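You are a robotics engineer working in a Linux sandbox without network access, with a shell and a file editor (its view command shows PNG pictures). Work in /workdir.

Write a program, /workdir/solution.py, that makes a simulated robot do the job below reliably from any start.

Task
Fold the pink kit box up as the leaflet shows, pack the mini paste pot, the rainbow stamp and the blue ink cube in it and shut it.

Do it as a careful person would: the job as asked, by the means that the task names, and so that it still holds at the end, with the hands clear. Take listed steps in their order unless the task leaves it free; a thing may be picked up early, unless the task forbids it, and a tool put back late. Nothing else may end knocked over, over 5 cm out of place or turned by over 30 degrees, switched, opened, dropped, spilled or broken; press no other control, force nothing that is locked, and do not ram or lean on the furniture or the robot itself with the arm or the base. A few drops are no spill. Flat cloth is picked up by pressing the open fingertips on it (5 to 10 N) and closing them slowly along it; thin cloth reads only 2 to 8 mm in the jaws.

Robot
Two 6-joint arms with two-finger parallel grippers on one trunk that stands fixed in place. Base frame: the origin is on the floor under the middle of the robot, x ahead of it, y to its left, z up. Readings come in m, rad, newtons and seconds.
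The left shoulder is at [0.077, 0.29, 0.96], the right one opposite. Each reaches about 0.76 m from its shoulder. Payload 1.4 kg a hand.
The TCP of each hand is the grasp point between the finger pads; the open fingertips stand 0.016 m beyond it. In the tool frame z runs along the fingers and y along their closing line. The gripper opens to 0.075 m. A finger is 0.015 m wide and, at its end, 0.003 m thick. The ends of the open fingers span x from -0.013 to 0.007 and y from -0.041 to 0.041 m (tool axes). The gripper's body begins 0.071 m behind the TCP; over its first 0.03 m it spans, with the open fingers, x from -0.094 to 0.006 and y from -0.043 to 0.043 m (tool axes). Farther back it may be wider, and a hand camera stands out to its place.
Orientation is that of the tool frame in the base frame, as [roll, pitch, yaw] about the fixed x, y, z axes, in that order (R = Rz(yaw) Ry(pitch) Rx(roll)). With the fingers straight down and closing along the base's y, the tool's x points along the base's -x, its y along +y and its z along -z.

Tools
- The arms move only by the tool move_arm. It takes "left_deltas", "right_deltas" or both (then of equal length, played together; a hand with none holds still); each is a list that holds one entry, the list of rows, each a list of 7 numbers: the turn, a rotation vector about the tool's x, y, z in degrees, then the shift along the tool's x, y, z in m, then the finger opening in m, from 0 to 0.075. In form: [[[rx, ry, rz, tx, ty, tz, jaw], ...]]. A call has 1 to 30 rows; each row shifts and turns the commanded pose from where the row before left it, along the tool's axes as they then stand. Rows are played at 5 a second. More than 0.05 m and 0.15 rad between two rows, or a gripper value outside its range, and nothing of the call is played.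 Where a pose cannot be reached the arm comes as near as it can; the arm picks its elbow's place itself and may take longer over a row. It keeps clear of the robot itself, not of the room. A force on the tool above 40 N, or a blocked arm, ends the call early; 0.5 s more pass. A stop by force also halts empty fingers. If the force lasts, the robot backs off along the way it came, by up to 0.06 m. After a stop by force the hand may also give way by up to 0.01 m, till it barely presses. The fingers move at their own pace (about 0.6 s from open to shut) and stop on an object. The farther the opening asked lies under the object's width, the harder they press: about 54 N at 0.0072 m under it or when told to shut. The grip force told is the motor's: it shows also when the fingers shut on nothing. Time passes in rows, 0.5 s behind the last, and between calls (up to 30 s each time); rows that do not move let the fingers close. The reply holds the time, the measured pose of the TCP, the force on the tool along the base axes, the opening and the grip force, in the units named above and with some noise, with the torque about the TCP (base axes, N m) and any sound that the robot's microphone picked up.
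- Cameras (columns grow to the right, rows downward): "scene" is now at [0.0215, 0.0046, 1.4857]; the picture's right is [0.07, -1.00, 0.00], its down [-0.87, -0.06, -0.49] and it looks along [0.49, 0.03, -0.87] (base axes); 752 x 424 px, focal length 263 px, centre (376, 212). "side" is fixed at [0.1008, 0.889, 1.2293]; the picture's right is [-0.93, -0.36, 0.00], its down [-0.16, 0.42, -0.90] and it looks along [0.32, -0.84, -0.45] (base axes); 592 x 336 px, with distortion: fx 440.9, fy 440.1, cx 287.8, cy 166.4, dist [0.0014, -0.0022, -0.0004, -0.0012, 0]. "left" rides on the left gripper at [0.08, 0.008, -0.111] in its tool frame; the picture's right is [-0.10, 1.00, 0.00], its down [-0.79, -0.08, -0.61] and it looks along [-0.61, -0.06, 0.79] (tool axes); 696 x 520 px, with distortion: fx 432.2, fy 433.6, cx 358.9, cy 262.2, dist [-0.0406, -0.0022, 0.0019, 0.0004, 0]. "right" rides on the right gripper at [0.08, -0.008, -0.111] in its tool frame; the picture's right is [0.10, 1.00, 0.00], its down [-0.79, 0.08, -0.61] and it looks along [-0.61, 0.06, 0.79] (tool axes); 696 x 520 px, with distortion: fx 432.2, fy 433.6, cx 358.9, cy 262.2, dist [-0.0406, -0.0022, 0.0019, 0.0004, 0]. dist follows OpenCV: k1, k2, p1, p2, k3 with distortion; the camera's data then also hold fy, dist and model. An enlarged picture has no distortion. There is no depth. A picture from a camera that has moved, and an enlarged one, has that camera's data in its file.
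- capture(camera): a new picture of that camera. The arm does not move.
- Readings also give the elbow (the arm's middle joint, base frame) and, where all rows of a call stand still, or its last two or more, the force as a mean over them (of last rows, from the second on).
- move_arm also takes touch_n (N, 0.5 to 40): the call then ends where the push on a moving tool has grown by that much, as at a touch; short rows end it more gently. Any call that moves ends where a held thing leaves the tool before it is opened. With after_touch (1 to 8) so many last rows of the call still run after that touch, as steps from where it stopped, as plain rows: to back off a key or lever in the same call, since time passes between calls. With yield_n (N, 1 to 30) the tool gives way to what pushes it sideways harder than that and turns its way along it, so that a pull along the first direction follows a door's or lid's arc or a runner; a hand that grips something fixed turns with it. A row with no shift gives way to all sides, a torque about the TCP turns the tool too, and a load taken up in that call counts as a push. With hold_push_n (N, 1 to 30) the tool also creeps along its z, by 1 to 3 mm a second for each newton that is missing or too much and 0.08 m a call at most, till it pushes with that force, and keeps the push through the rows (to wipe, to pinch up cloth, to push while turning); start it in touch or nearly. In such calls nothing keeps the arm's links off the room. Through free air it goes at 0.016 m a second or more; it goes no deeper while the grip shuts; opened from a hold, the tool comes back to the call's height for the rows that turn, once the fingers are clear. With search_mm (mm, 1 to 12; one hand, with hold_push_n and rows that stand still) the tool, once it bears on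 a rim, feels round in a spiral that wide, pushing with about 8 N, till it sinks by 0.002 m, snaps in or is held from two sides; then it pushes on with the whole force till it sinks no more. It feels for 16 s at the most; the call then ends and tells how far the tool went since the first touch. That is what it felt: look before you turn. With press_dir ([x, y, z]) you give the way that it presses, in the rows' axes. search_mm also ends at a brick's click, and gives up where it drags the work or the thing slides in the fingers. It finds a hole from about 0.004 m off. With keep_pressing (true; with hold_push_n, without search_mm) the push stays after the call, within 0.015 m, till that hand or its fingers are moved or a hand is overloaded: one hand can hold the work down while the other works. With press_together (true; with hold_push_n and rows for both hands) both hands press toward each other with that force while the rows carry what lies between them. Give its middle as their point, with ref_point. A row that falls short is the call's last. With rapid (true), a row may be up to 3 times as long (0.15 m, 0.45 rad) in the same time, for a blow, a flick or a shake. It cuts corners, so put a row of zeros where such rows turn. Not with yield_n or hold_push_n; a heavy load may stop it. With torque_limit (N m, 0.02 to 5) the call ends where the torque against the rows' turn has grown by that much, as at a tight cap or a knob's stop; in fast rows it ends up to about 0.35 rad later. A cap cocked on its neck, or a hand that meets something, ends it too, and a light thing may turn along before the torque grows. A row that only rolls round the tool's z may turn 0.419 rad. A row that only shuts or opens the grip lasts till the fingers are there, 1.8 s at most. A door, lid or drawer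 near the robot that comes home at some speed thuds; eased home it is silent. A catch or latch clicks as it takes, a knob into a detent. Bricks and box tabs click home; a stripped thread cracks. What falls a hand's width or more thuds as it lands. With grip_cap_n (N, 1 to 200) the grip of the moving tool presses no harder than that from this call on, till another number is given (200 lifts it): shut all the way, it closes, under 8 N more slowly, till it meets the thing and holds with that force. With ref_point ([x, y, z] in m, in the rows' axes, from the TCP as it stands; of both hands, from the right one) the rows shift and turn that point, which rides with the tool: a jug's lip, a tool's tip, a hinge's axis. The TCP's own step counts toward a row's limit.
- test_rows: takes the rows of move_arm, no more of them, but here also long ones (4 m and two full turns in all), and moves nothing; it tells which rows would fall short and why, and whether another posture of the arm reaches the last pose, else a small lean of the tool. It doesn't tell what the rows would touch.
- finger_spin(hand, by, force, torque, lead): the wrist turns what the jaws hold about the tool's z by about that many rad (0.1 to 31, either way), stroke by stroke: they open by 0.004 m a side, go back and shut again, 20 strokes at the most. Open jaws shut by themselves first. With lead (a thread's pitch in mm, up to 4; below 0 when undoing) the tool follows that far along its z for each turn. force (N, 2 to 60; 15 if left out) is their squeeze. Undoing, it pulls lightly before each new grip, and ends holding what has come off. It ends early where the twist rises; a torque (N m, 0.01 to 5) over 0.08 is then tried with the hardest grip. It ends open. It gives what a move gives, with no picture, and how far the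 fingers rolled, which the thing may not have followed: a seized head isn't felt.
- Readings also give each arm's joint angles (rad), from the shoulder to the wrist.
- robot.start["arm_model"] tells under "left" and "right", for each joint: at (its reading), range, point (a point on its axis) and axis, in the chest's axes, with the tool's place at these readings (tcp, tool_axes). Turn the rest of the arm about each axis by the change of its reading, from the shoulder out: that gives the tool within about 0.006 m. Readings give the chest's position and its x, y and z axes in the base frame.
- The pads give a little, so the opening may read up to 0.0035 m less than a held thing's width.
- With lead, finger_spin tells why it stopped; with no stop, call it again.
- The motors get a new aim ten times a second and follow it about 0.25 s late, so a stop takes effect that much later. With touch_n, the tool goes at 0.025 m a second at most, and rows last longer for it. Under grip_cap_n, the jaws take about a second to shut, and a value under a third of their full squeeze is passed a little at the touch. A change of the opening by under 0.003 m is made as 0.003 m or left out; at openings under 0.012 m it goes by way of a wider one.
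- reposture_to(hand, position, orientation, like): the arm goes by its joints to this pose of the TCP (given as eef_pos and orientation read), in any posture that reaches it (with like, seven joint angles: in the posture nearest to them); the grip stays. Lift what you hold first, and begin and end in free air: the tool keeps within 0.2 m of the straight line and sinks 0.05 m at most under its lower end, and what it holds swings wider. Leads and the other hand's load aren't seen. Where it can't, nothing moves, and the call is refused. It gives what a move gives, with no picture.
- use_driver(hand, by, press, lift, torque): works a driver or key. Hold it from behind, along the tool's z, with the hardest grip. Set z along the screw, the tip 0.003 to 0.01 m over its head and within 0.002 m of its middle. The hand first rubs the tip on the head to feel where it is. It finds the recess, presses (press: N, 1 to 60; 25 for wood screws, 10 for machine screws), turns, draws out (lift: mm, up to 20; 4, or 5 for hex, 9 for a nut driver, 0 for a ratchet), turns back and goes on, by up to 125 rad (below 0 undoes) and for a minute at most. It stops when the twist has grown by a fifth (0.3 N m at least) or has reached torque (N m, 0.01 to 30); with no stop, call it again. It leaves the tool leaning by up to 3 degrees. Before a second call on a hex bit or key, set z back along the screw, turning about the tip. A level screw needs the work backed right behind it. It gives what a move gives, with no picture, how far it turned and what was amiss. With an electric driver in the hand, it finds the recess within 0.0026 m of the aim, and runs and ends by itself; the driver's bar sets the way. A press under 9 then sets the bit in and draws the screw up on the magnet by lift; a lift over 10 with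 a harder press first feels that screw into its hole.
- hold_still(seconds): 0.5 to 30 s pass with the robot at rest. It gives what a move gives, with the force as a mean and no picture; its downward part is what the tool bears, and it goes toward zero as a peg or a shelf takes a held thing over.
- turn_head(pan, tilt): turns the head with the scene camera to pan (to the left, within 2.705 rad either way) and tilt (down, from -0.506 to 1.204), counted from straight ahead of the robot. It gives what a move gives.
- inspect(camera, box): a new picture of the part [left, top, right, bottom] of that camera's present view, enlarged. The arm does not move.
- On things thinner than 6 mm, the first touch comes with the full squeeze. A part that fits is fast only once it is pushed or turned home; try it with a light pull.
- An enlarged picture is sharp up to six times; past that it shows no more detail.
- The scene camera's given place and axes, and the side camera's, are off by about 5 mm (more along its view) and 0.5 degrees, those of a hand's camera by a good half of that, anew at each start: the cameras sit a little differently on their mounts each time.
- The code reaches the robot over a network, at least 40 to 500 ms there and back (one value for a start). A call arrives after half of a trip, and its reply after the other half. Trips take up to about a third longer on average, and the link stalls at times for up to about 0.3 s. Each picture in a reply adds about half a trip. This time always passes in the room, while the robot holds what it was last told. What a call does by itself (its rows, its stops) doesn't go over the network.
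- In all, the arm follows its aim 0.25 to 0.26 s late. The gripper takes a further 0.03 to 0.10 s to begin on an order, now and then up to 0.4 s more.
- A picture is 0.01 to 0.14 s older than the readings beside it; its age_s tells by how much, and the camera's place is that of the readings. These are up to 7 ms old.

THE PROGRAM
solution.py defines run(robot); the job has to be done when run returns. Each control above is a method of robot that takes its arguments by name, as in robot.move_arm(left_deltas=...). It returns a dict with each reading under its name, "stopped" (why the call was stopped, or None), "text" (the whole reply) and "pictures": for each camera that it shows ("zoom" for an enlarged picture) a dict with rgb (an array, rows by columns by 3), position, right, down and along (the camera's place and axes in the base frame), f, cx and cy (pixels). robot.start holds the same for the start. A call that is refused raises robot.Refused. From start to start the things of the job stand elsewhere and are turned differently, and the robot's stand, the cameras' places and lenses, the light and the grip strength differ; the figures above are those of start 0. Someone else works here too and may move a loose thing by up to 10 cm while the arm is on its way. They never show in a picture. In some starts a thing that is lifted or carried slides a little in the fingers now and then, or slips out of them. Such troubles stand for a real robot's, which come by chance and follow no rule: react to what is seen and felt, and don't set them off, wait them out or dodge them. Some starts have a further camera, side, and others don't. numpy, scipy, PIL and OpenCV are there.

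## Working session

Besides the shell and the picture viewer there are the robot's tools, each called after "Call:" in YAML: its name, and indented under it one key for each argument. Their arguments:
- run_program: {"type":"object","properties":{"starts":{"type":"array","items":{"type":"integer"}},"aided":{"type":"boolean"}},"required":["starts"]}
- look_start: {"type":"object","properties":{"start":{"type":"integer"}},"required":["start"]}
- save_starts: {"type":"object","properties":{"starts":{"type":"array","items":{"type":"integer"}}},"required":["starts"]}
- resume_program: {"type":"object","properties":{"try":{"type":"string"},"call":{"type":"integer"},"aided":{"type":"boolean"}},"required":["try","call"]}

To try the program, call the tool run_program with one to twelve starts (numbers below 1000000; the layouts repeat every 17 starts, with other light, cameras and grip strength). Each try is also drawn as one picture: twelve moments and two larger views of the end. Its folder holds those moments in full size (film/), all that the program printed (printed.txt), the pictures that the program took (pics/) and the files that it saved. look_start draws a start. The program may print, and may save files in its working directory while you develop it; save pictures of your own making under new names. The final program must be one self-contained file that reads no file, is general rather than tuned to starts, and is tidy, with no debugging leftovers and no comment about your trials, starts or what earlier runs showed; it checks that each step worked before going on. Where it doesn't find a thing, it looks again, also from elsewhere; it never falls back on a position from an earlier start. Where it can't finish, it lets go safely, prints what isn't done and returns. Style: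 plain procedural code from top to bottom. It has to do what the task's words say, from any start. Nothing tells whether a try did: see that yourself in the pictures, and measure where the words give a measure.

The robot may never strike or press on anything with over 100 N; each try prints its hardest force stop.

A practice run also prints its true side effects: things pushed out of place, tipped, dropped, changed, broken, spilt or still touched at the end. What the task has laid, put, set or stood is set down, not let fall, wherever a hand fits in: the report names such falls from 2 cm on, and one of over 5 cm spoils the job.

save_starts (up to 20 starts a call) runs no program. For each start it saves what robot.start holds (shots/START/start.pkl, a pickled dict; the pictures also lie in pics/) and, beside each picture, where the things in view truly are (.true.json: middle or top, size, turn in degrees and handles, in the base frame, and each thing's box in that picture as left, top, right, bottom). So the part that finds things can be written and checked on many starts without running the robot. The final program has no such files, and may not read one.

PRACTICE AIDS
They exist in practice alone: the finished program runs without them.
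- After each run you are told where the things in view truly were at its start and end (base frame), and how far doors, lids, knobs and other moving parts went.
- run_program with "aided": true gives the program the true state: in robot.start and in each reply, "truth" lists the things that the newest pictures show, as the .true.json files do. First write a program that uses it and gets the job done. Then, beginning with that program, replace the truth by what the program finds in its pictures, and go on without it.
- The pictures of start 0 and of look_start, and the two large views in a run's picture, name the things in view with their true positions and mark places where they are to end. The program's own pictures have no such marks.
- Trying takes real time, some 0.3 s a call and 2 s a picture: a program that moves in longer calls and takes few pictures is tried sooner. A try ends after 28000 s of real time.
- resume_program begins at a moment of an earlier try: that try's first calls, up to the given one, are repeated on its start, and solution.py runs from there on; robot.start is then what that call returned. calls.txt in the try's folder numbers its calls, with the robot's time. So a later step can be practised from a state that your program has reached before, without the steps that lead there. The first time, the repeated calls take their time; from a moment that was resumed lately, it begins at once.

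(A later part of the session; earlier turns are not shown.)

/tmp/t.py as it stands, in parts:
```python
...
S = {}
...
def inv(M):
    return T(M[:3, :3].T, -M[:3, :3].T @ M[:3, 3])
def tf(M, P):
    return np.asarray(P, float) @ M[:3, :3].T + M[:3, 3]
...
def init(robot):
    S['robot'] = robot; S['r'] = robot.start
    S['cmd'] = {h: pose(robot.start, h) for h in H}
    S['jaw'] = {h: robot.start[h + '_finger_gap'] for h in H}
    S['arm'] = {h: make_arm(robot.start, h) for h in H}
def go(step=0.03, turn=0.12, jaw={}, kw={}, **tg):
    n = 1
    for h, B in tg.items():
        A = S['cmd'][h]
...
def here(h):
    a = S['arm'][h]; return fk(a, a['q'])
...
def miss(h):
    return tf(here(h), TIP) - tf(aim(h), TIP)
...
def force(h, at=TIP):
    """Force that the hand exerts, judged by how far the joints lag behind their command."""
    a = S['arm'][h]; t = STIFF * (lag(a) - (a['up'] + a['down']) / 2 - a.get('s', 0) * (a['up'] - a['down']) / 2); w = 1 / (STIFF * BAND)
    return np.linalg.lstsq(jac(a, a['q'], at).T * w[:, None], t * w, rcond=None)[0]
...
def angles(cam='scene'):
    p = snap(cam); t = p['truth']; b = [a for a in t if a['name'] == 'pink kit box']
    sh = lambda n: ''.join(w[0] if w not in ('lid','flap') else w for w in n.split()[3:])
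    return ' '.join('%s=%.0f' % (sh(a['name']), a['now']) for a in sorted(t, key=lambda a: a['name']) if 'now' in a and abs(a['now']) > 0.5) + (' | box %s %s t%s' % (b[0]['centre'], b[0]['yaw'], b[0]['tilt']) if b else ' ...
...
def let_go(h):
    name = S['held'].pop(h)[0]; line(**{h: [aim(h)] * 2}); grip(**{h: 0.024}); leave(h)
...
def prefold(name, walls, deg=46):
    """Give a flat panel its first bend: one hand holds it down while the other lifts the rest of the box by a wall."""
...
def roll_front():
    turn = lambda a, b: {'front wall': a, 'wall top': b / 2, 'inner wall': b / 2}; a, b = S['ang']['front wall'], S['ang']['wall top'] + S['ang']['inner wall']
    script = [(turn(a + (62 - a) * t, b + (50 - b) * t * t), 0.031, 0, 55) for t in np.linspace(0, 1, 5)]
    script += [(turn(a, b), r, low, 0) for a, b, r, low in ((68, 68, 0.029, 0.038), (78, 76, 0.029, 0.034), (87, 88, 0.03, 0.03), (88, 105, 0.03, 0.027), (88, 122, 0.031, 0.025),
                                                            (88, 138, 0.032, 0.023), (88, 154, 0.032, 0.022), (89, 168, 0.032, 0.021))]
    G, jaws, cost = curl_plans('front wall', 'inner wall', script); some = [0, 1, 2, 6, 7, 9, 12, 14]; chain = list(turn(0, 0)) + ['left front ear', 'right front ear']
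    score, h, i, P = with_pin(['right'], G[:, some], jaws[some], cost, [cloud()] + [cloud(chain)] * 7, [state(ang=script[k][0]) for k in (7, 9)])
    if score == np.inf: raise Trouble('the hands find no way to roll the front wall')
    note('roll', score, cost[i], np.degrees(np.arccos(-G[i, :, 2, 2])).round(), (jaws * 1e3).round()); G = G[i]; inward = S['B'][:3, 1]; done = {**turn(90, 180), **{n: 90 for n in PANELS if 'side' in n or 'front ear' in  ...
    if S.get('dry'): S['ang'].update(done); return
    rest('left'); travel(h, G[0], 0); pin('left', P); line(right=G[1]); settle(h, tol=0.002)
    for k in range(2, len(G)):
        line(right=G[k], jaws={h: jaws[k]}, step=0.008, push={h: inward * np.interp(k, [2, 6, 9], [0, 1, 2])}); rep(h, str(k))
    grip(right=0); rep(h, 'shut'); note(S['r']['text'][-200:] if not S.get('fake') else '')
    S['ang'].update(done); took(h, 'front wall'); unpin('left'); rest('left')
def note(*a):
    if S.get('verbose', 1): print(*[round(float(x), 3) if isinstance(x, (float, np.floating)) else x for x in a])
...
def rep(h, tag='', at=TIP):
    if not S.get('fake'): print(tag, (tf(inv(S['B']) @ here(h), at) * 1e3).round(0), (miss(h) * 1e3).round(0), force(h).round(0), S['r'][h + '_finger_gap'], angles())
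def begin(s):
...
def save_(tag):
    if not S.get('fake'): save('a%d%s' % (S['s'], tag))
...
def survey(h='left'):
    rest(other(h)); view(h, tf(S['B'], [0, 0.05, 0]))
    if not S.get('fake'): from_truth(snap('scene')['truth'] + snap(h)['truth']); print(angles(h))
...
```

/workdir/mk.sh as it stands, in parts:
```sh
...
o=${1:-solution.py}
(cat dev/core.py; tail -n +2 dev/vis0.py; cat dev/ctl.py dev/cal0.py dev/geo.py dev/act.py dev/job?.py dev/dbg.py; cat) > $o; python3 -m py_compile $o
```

Call:
resume_program:
  try: "036_start5"
  call: 264
  aided: true

```text
start 5: the program ran to its end; ended at 662 s after 80 calls; force stops 0; side effects: none; picture: runs/037_start5/film.png
truly, at the start (base frame, m): pink kit box middle [0.432, 0.108, 0.739], turned 0.0 degrees; mini paste pot middle [0.266, -0.178, 0.749], turned -130.0 degrees; pink kit box inside top [0.432, 0.11, 0.74], turned 0.0 degrees; rainbow stamp middle [0.534, -0.234, 0.749], turned 17.0 degrees; blue ink cube middle [0.327, -0.089, 0.748], turned 0.0 degrees; pink kit box left side middle [0.325, 0.108, 0.739], turned to -0.0 degrees (shut 90.0, open 0.0); pink kit box left back ear middle [0.324, 0.218, 0.739], turned to 0.0 degrees (shut 90.0, open 0.0); pink kit box left front ear middle [0.325, -0.004, 0.739], turned to -0.0 degrees (shut 90.0, open 0.0); black project board middle [0.437, 0.12, 0.734], turned -90.0 degrees; pink kit box back wall middle [0.431, 0.219, 0.739], turned to -0.0 degrees (shut 90.0, open 0.0); pink kit box front wall middle [0.432, -0.002, 0.739], turned to -0.0 degrees (shut 90.0, open 0.0); pink kit box inner wall middle [0.432, -0.059, 0.739], turned to -0.0 degrees (shut 90.0, open 0.0); pink kit box left lid wing middle [0.332,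 0.329, 0.739], turned to 0.0 degrees (shut 90.0, open 0.0); pink kit box wall top middle [0.432, -0.031, 0.739], turned to -0.0 degrees (shut 90.0, open 0.0); pink kit box right side middle [0.539, 0.109, 0.739], turned to -0.0 degrees (shut 90.0, open 0.0); pink kit box lid middle [0.431, 0.326, 0.739], turned to 0.0 degrees (shut 90.0, open 0.0)
truly, at the end (base frame, m): pink kit box middle [0.394, 0.103, 0.739], turned 1.0 degrees; mini paste pot middle [0.266, -0.178, 0.749], turned -130.0 degrees; pink kit box inside top [0.394, 0.104, 0.74], turned 1.0 degrees; rainbow stamp middle [0.534, -0.234, 0.749], turned 17.0 degrees; blue ink cube middle [0.315, -0.257, 0.748], turned 29.0 degrees; pink kit box inner wall middle [0.396, -0.001, 0.819], turned to 1.5 degrees (shut 90.0, open 0.0); pink kit box wall top middle [0.395, 0.005, 0.792], turned to 1.4 degrees (shut 90.0, open 0.0); pink kit box left back ear middle [0.327, 0.19, 0.773], turned to 78.2 degrees (shut 90.0, open 0.0); pink kit box left side middle [0.303, 0.102, 0.763], turned to 66.9 degrees (shut 90.0, open 0.0); pink kit box right back ear middle [0.46, 0.193, 0.774], turned to 75.4 degrees (shut 90.0, open 0.0); pink kit box left front ear middle [0.331, 0.022, 0.774], turned to 93.1 degrees (shut 90.0, open 0.0); pink kit box right side middle [0.486, 0.105, 0.763], turned to 64.8 degrees (shut 90.0, open 0.0); pink kit box right front ear middle [0.461, 0.023, 0.775], turned to 92.7 degrees (shut 90.0, open 0.0); pink kit box front wall middle [0.395, 0.012, 0.764], turned to 75.2 degrees (shut 90.0, open 0.0); black project board middle [0.437, 0.12, 0.734], turned -90.0 degrees; pink kit box back wall middle [0.392, 0.214, 0.739], turned to 0.9 degrees (shut 90.0, open 0.0)
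truly, parts that move: pink kit box left side turns from 90 (shut) to 0 (open) degrees: -0 at the start, -0 to 139.9 on the way, 66.9 at the end; pink kit box left back ear turns from 90 (shut) to 0 (open) degrees: 0 at the start, -4.6 to 145.3 on the way, 78.2 at the end; pink kit box left front ear turns from 90 (shut) to 0 (open) degrees: -0 at the start, -4.6 to 159.7 on the way, 93.1 at the end; pink kit box back wall turns from 90 (shut) to 0 (open) degrees: -0 at the start, -0 to 16.3 on the way, 0.9 at the end; pink kit box front wall turns from 90 (shut) to 0 (open) degrees: -0 at the start, -0.6 to 133.1 on the way, 75.2 at the end; pink kit box inner wall turns from 90 (shut) to 0 (open) degrees: -0 at the start, -0 to 9.3 on the way, 1.5 at the end; pink kit box left lid wing turns from 90 (shut) to 0 (open) degrees: 0 at the start, 0 to 0 on the way, -0 at the end; pink kit box wall top turns from 90 (shut) to 0 (open) degrees: -0 at the start, -0 to 12.5 on the way, 1.4 at the end
0.058, 0.739] 1.0 t0
3 [  -2. -160.   43.] [-2. -0. -2.] [-0.  0.  0.] 0.0 bw=1 fw=32 iw=2 lbe=78 lfe=78 ls=73 rbe=76 rfe=78 rs=75 wt=2 | box [0.393, 0.058, 0.739] 1.0 t0
4 [  -2. -146.   57.] [-2. -1. -4.] [0. 0. 1.] 0.0 bw=1 fw=42 iw=3 lbe=78 lfe=78 ls=73 rbe=76 rfe=78 rs=75 wt=4 | box [0.393, 0.058, 0.739] 1.0 t0
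5 [  -3. -127.   69.] [-3. -2. -4.] [0. 1. 0.] 0.0 bw=1 fw=57 iw=3 lbe=78 lfe=78 ls=73 rbe=76 rfe=79 rs=75 wt=4 | box [0.393, 0.058, 0.739] 1.0 t0
6 [ -2. -98.  77.] [-2.  1. -0.] [1. 1. 1.] 0.0 bw=1 fw=78 iw=3 lbe=78 lfe=86 ls=73 rbe=76 rfe=86 rs=75 wt=4 | box [0.393, 0.058, 0.739] 1.0 t0
7 [ -3. -89.  56.] [-3.  1.  1.] [-0.  0.  0.] 0.0423 bw=1 fw=91 iw=4 lbe=78 lfe=92 ls=73 rbe=76 rfe=92 rs=75 wt=5 | box [0.393, 0.058, 0.739] 1.0 t0
8 [ -1. -78.  54.] [-1.  1.  3.] [ 1.  2. -0.] 0.0423 bw=1 fw=102 iw=6 lbe=78 lfe=127 ls=74 rbe=76 rfe=126 rs=73 wt=8 | box [0.393, 0.058, 0.739] 1.0 t0
9 [ -1. -65.  51.] [-2.  5.  7.] [ 0.  1. -1.] 0.0423 bw=1 fw=115 iw=7 lbe=78 lfe=144 ls=69 rbe=76 rfe=143 rs=68 wt=9 | box [0.393, 0.058, 0.739] 1.0 t0
10 [ -1. -60.  49.] [-1.  9. 11.] [ 1.  1. -2.] 0.0394 bw=1 fw=119 iw=9 lbe=78 lfe=150 ls=67 rbe=76 rfe=149 rs=66 wt=11 | box [0.393, 0.058, 0.739] 1.0 t0
11 [ -1. -57.  47.] [-1. 14. 15.] [ 1.  1. -2.] 0.0345 bw=1 fw=124 iw=9 lbe=78 lfe=156 ls=65 rbe=76 rfe=154 rs=64 wt=12 | box [0.393, 0.058, 0.739] 1.0 t0
12 [  0. -54.  44.] [-0. 19. 17.] [ 1.  0. -4.] 0.0287 bw=1 fw=129 iw=9 lbe=78 lfe=160 ls=63 rbe=76 rfe=159 rs=62 wt=11 | box [0.393, 0.058, 0.739] 1.0 t0
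13 [  1. -55.  42.] [ 1. 21. 18.] [ 1.  0. -5.] 0.0206 bw=1 fw=132 iw=5 lbe=78 lfe=159 ls=60 rbe=76 rfe=159 rs=59 wt=8 | box [0.393, 0.058, 0.739] 1.0 t0
14 [  2. -55.  40.] [ 2. 24. 19.] [ 1. -1. -5.] 0.0128 bw=1 fw=133 iw=1 lbe=78 lfe=158 ls=57 rbe=76 rfe=157 rs=56 wt=3 | box [0.393, 0.058, 0.739] 1.0 t0
shut [  2. -59.  34.] [ 1. 20. 13.] [ 1. -0. -2.] 0.0 bw=1 fw=129 iw=1 lbe=78 lfe=152 ls=55 rbe=76 rfe=152 rs=54 wt=1 | box [0.393, 0.058, 0.739] 1.0 t0
9, -0.1629, 1.1259]
right joints allow a turn about the tool's z of: [1.396, -2.793]
chest position: [-0.0, -0.0001, 0.96]
chest axes: [[1.0, 0.0, 0.0003], [0.0, 1.0, 0.0001], [-0.0003, -0.0001, 1.0]]
draw back right 0.12
free [ -1. -47.  81.] [-2. -1. -2.] [0. 0. 0.] 0.0241 bw=4 fw=91 iw=2 lbe=78 lfe=93 ls=67 rbe=75 rfe=93 rs=65 wt=2 | box [0.394, 0.103, 0.746] 1.0 t4
look left 0.36
bw=1 fw=75 iw=2 lbe=78 lfe=93 ls=67 rbe=75 rfe=93 rs=65 wt=1 | box [0.394, 0.103, 0.739] 1.0 t0
saved a5front at call 344
```

```bash
cd /workdir
cat > /tmp/b.py <<'E'
def go():
    survey(); sides=['left side','right side']; prefold('inner wall',sides); S['ang'].update({'wall top':12,'inner wall':12}); h=prefold('front wall',sides); let_go(h); survey(); save_('fpre'); roll_front(); let_go('right'); rep('right','free'); survey(); save_('front')
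E
python3 - <<'E'
s=open('dev/job3.py').read()
s=s.replace("; note(S['r']['text'][-200:] if not S.get('fake') else '')","")
s=s.replace("note('roll', score, cost[i], np.degrees(np.arccos(-G[i, :, 2, 2])).round(), (jaws * 1e3).round());","note('roll', score, cost[i]);")
open('dev/job3.py','w').write(s)
s=open('dev/ctl.py').read()
s=s.replace("    S['r'] = r\n    for h in H:\n        a = S['arm'][h]\n        q = ik","    S['r'] = r\n    for l in r.get('text', '').split('\\n'):\n        if 'click' in l or 'thud' in l or 'sound' in l: print('HEARD', l)\n    for h in H:\n        a = S['arm'][h]\n        q = ik")
open('dev/ctl.py','w').write(s)
s=open('dev/dbg.py').read()
s=s.replace("print(tag, (tf(inv(S['B']) @ here(h), at) * 1e3).round(0), (miss(h) * 1e3).round(0), force(h).round(0), S['r'][h + '_finger_gap'], angles())","print(tag, *(miss(h) * 1e3).round(0).astype(int), 'F', *force(h).round(0).astype(int), 'g%.0f' % (1e3 * S['r'][h + '_finger_gap']), ' '.join(w for w in angles().split() if w.split('=')[0] in S.get('show', '').split() or not S.get('show')))")
open('dev/dbg.py','w').write(s)
E
(cat /tmp/b.py; echo "import sys; sys.path.insert(0,'/workdir/dev'); offline('a5ears'); S['ang'].update({'left side':73,'right side':78}); guard(go)") | ./mk.sh /tmp/t.py; python3 /tmp/t.py 2>&1 | tr '\n' ';'
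(cat /tmp/b.py; echo "def run(robot): load(robot,'a5ears'); S['show']='fw wt iw ls rs lfe rfe'; guard(go)") | ./mk.sh
```

```text
look left 0.36;prefold inner wall left left side 2.04;prefold front wall left left side 4.089;draw back left 0.02;look left 0.31;roll 1.268 0.0;draw back right 0.00;look left 0.36;
```

Call:
resume_program:
  try: "036_start5"
  call: 264
  aided: true

```text
start 5: the program ran to its end; ended at 693 s after 94 calls; force stops 0; side effects: none; picture: runs/038_start5/film.png
truly, at the start (base frame, m): pink kit box middle [0.432, 0.108, 0.739], turned 0.0 degrees; mini paste pot middle [0.266, -0.178, 0.749], turned -130.0 degrees; pink kit box inside top [0.432, 0.11, 0.74], turned 0.0 degrees; rainbow stamp middle [0.534, -0.234, 0.749], turned 17.0 degrees; blue ink cube middle [0.327, -0.089, 0.748], turned 0.0 degrees; pink kit box left side middle [0.325, 0.108, 0.739], turned to -0.0 degrees (shut 90.0, open 0.0); pink kit box left back ear middle [0.324, 0.218, 0.739], turned to 0.0 degrees (shut 90.0, open 0.0); pink kit box left front ear middle [0.325, -0.004, 0.739], turned to -0.0 degrees (shut 90.0, open 0.0); black project board middle [0.437, 0.12, 0.734], turned -90.0 degrees; pink kit box back wall middle [0.431, 0.219, 0.739], turned to -0.0 degrees (shut 90.0, open 0.0); pink kit box front wall middle [0.432, -0.002, 0.739], turned to -0.0 degrees (shut 90.0, open 0.0); pink kit box inner wall middle [0.432, -0.059, 0.739], turned to -0.0 degrees (shut 90.0, open 0.0); pink kit box left lid wing middle [0.332, 0.329, 0.739], turned to 0.0 degrees (shut 90.0, open 0.0); pink kit box wall top middle [0.432, -0.031, 0.739], turned to -0.0 degrees (shut 90.0, open 0.0); pink kit box right side middle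 [0.539, 0.109, 0.739], turned to -0.0 degrees (shut 90.0, open 0.0); pink kit box lid middle [0.431, 0.326, 0.739], turned to 0.0 degrees (shut 90.0, open 0.0)
truly, at the end (base frame, m): pink kit box middle [0.388, 0.097, 0.739], turned 1.0 degrees; mini paste pot middle [0.266, -0.178, 0.749], turned -130.0 degrees; pink kit box inside top [0.388, 0.098, 0.74], turned 1.0 degrees; rainbow stamp middle [0.534, -0.234, 0.749], turned 17.0 degrees; blue ink cube middle [0.315, -0.257, 0.748], turned 29.0 degrees; pink kit box inner wall middle [0.39, -0.001, 0.82], turned to 12.5 degrees (shut 90.0, open 0.0); pink kit box wall top middle [0.39, -0.001, 0.792], turned to 1.3 degrees (shut 90.0, open 0.0); pink kit box left back ear middle [0.321, 0.184, 0.773], turned to 78.3 degrees (shut 90.0, open 0.0); pink kit box right back ear middle [0.455, 0.187, 0.774], turned to 75.5 degrees (shut 90.0, open 0.0); pink kit box left side middle [0.297, 0.096, 0.763], turned to 66.9 degrees (shut 90.0, open 0.0); pink kit box right side middle [0.48, 0.099, 0.763], turned to 64.8 degrees (shut 90.0, open 0.0); pink kit box right front ear middle [0.455, 0.017, 0.775], turned to 92.5 degrees (shut 90.0, open 0.0); pink kit box left front ear middle [0.325, 0.016, 0.774], turned to 92.9 degrees (shut 90.0, open 0.0); pink kit box front wall middle [0.39, 0.006, 0.764], turned to 75.9 degrees (shut 90.0, open 0.0); black project board middle [0.437, 0.12, 0.734], turned -90.0 degrees; pink kit box back wall middle [0.387, 0.208, 0.739], turned to 0.9 degrees (shut 90.0, open 0.0)
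truly, parts that move: pink kit box left side turns from 90 (shut) to 0 (open) degrees: -0 at the start, -0 to 73.9 on the way, 66.9 at the end; pink kit box left back ear turns from 90 (shut) to 0 (open) degrees: 0 at the start, 0 to 78.6 on the way, 78.3 at the end; pink kit box left front ear turns from 90 (shut) to 0 (open) degrees: -0 at the start, -0 to 159.2 on the way, 92.9 at the end; pink kit box back wall turns from 90 (shut) to 0 (open) degrees: -0 at the start, -0 to 1.9 on the way, 0.9 at the end; pink kit box front wall turns from 90 (shut) to 0 (open) degrees: -0 at the start, -1.1 to 131.8 on the way, 75.9 at the end; pink kit box inner wall turns from 90 (shut) to 0 (open) degrees: -0 at the start, -0 to 28.1 on the way, 12.5 at the end; pink kit box left lid wing turns from 90 (shut) to 0 (open) degrees: 0 at the start, 0 to 0 on the way, -0 at the end; pink kit box wall top turns from 90 (shut) to 0 (open) degrees: -0 at the start, -0 to 14.3 on the way, 1.3 at the end
look left 0.36
bw=1 lbe=79 lfe=79 ls=73 lid=-1 rbe=76 rfe=79 rs=75 | box [0.391, 0.059, 0.739] 0.0 t0
prefold inner wall left left side 1.827
raised 1 2 -3 F -1 0 1 g1 fw=4 iw=28 lfe=78 ls=73 rfe=78 rs=75 wt=14
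down 0 -1 1 F -1 1 3 g1 fw=1 iw=13 lfe=78 ls=74 rfe=78 rs=75 wt=1
prefold front wall left left side 2.727
raised 0 -1 0 F 0 0 0 g1 fw=45 iw=13 lfe=78 ls=73 rfe=78 rs=75 wt=1
down 0 -2 1 F -1 1 3 g1 fw=22 iw=13 lfe=78 ls=74 rfe=78 rs=75 wt=1
draw back left 0.11
look left 0.30
bw=1 fw=22 iw=13 lbe=78 lfe=78 ls=74 rbe=76 rfe=78 rs=75 wt=1 | box [0.392, 0.057, 0.739] 1.0 t0
saved a5fpre at call 308
roll 1.312 0.0
2 -3 -1 -1 F 0 1 0 g0 fw=22 iw=13 lfe=78 ls=74 rfe=78 rs=75 wt=1
3 -4 -1 -1 F 1 0 0 g0 fw=31 iw=13 lfe=78 ls=74 rfe=78 rs=75 wt=2
4 -4 -1 -3 F 0 1 1 g0 fw=42 iw=14 lfe=78 ls=74 rfe=78 rs=75 wt=3
5 -2 -2 -4 F 0 1 1 g0 fw=56 iw=16 lfe=78 ls=74 rfe=78 rs=75 wt=5
6 -2 -1 -1 F 0 1 0 g0 fw=74 iw=16 lfe=84 ls=74 rfe=85 rs=75 wt=5
7 -3 0 1 F 1 2 0 g42 fw=87 iw=17 lfe=89 ls=74 rfe=89 rs=75 wt=5
8 -3 -1 0 F 1 3 -1 g42 fw=99 iw=17 lfe=119 ls=74 rfe=122 rs=75 wt=7
9 -3 3 4 F 0 2 -1 g42 fw=112 iw=18 lfe=141 ls=69 rfe=140 rs=69 wt=7
10 -3 6 9 F 1 2 -3 g39 fw=116 iw=20 lfe=145 ls=68 rfe=145 rs=67 wt=9
11 -3 12 14 F 1 1 -4 g34 fw=121 iw=22 lfe=153 ls=66 rfe=152 rs=65 wt=10
12 -3 18 17 F 1 0 -4 g29 fw=125 iw=22 lfe=157 ls=64 rfe=156 rs=63 wt=11
13 -2 25 20 F 1 -1 -4 g21 fw=129 iw=22 lfe=158 ls=62 rfe=158 rs=61 wt=11
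14 -1 28 22 F 1 -1 -5 g13 fw=132 iw=18 lfe=159 ls=59 rfe=158 rs=59 wt=8
shut 1 26 18 F 1 -1 -4 g0 fw=130 iw=12 lfe=154 ls=55 rfe=154 rs=55 wt=2
draw back right 0.00
free -1 -2 -3 F 0 0 0 g24 fw=83 iw=12 lfe=93 ls=67 rfe=92 rs=65 wt=1
look left 0.36
bw=1 fw=76 iw=12 lbe=78 lfe=93 ls=67 rbe=76 rfe=92 rs=65 wt=1 | box [0.388, 0.097, 0.739] 1.0 t0
saved a5front at call 358
```

```bash
cd /workdir; wc -l dev/*.py; cat mk.sh off.sh v.sh
```

```text
  191 dev/act.py
   39 dev/base0.py
   60 dev/cal0.py
   22 dev/cam.py
   81 dev/core.py
  180 dev/ctl.py
   66 dev/dbg.py
   41 dev/fitcol.py
  149 dev/geo.py
  125 dev/job1.py
   38 dev/job2.py
   33 dev/job3.py
   28 dev/kin.py
   15 dev/plot.py
    8 dev/shots.py
   58 dev/vis0.py
 1134 total
#!/bin/bash
# usage: mk.sh [outfile] < body
o=${1:-solution.py}
(cat dev/core.py; tail -n +2 dev/vis0.py; cat dev/ctl.py dev/cal0.py dev/geo.py dev/act.py dev/job?.py dev/dbg.py; cat) > $o; python3 -m py_compile $o
#!/bin/bash
# off.sh 'statements' [starts] : plan offline with a fake robot
./mk.sh /tmp/t.py <<Q
import sys; sys.path.insert(0,'/workdir/dev')
for s in ${2:-range(17)}:
    fake(s); t=time.time(); print('--',s)
    try:
        rest('left'); rest('right'); $1
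    except Trouble as e: print('TROUBLE',e)
    print('%.0fs'%(time.time()-t))
Q
python3 /tmp/t.py 2>&1 | grep -v "${3:-^lean}" | tr '\n' ';' | sed 's/-- /\n/g; s/hold the floor down/pin/g'
#!/bin/bash
# v.sh run pattern cols scale [last n]
python3 - "$@" <<'P'
import sys,glob,re; sys.path.insert(0,'/workdir/dev')
import cam
a=sys.argv; run=sorted(glob.glob('/workdir/runs/'+a[1]+'*'))[-1]
fs=[f for f in sorted(glob.glob(run+'/pics/*.png')) if re.search(a[2],f.split('/')[-1]) and '/000_' not in f]
if len(a)>5: fs=eval('fs['+a[5]+']')
print(len(fs)); cam.montage(fs,'/tmp/a.png',int(a[3]),float(a[4]))
P
```

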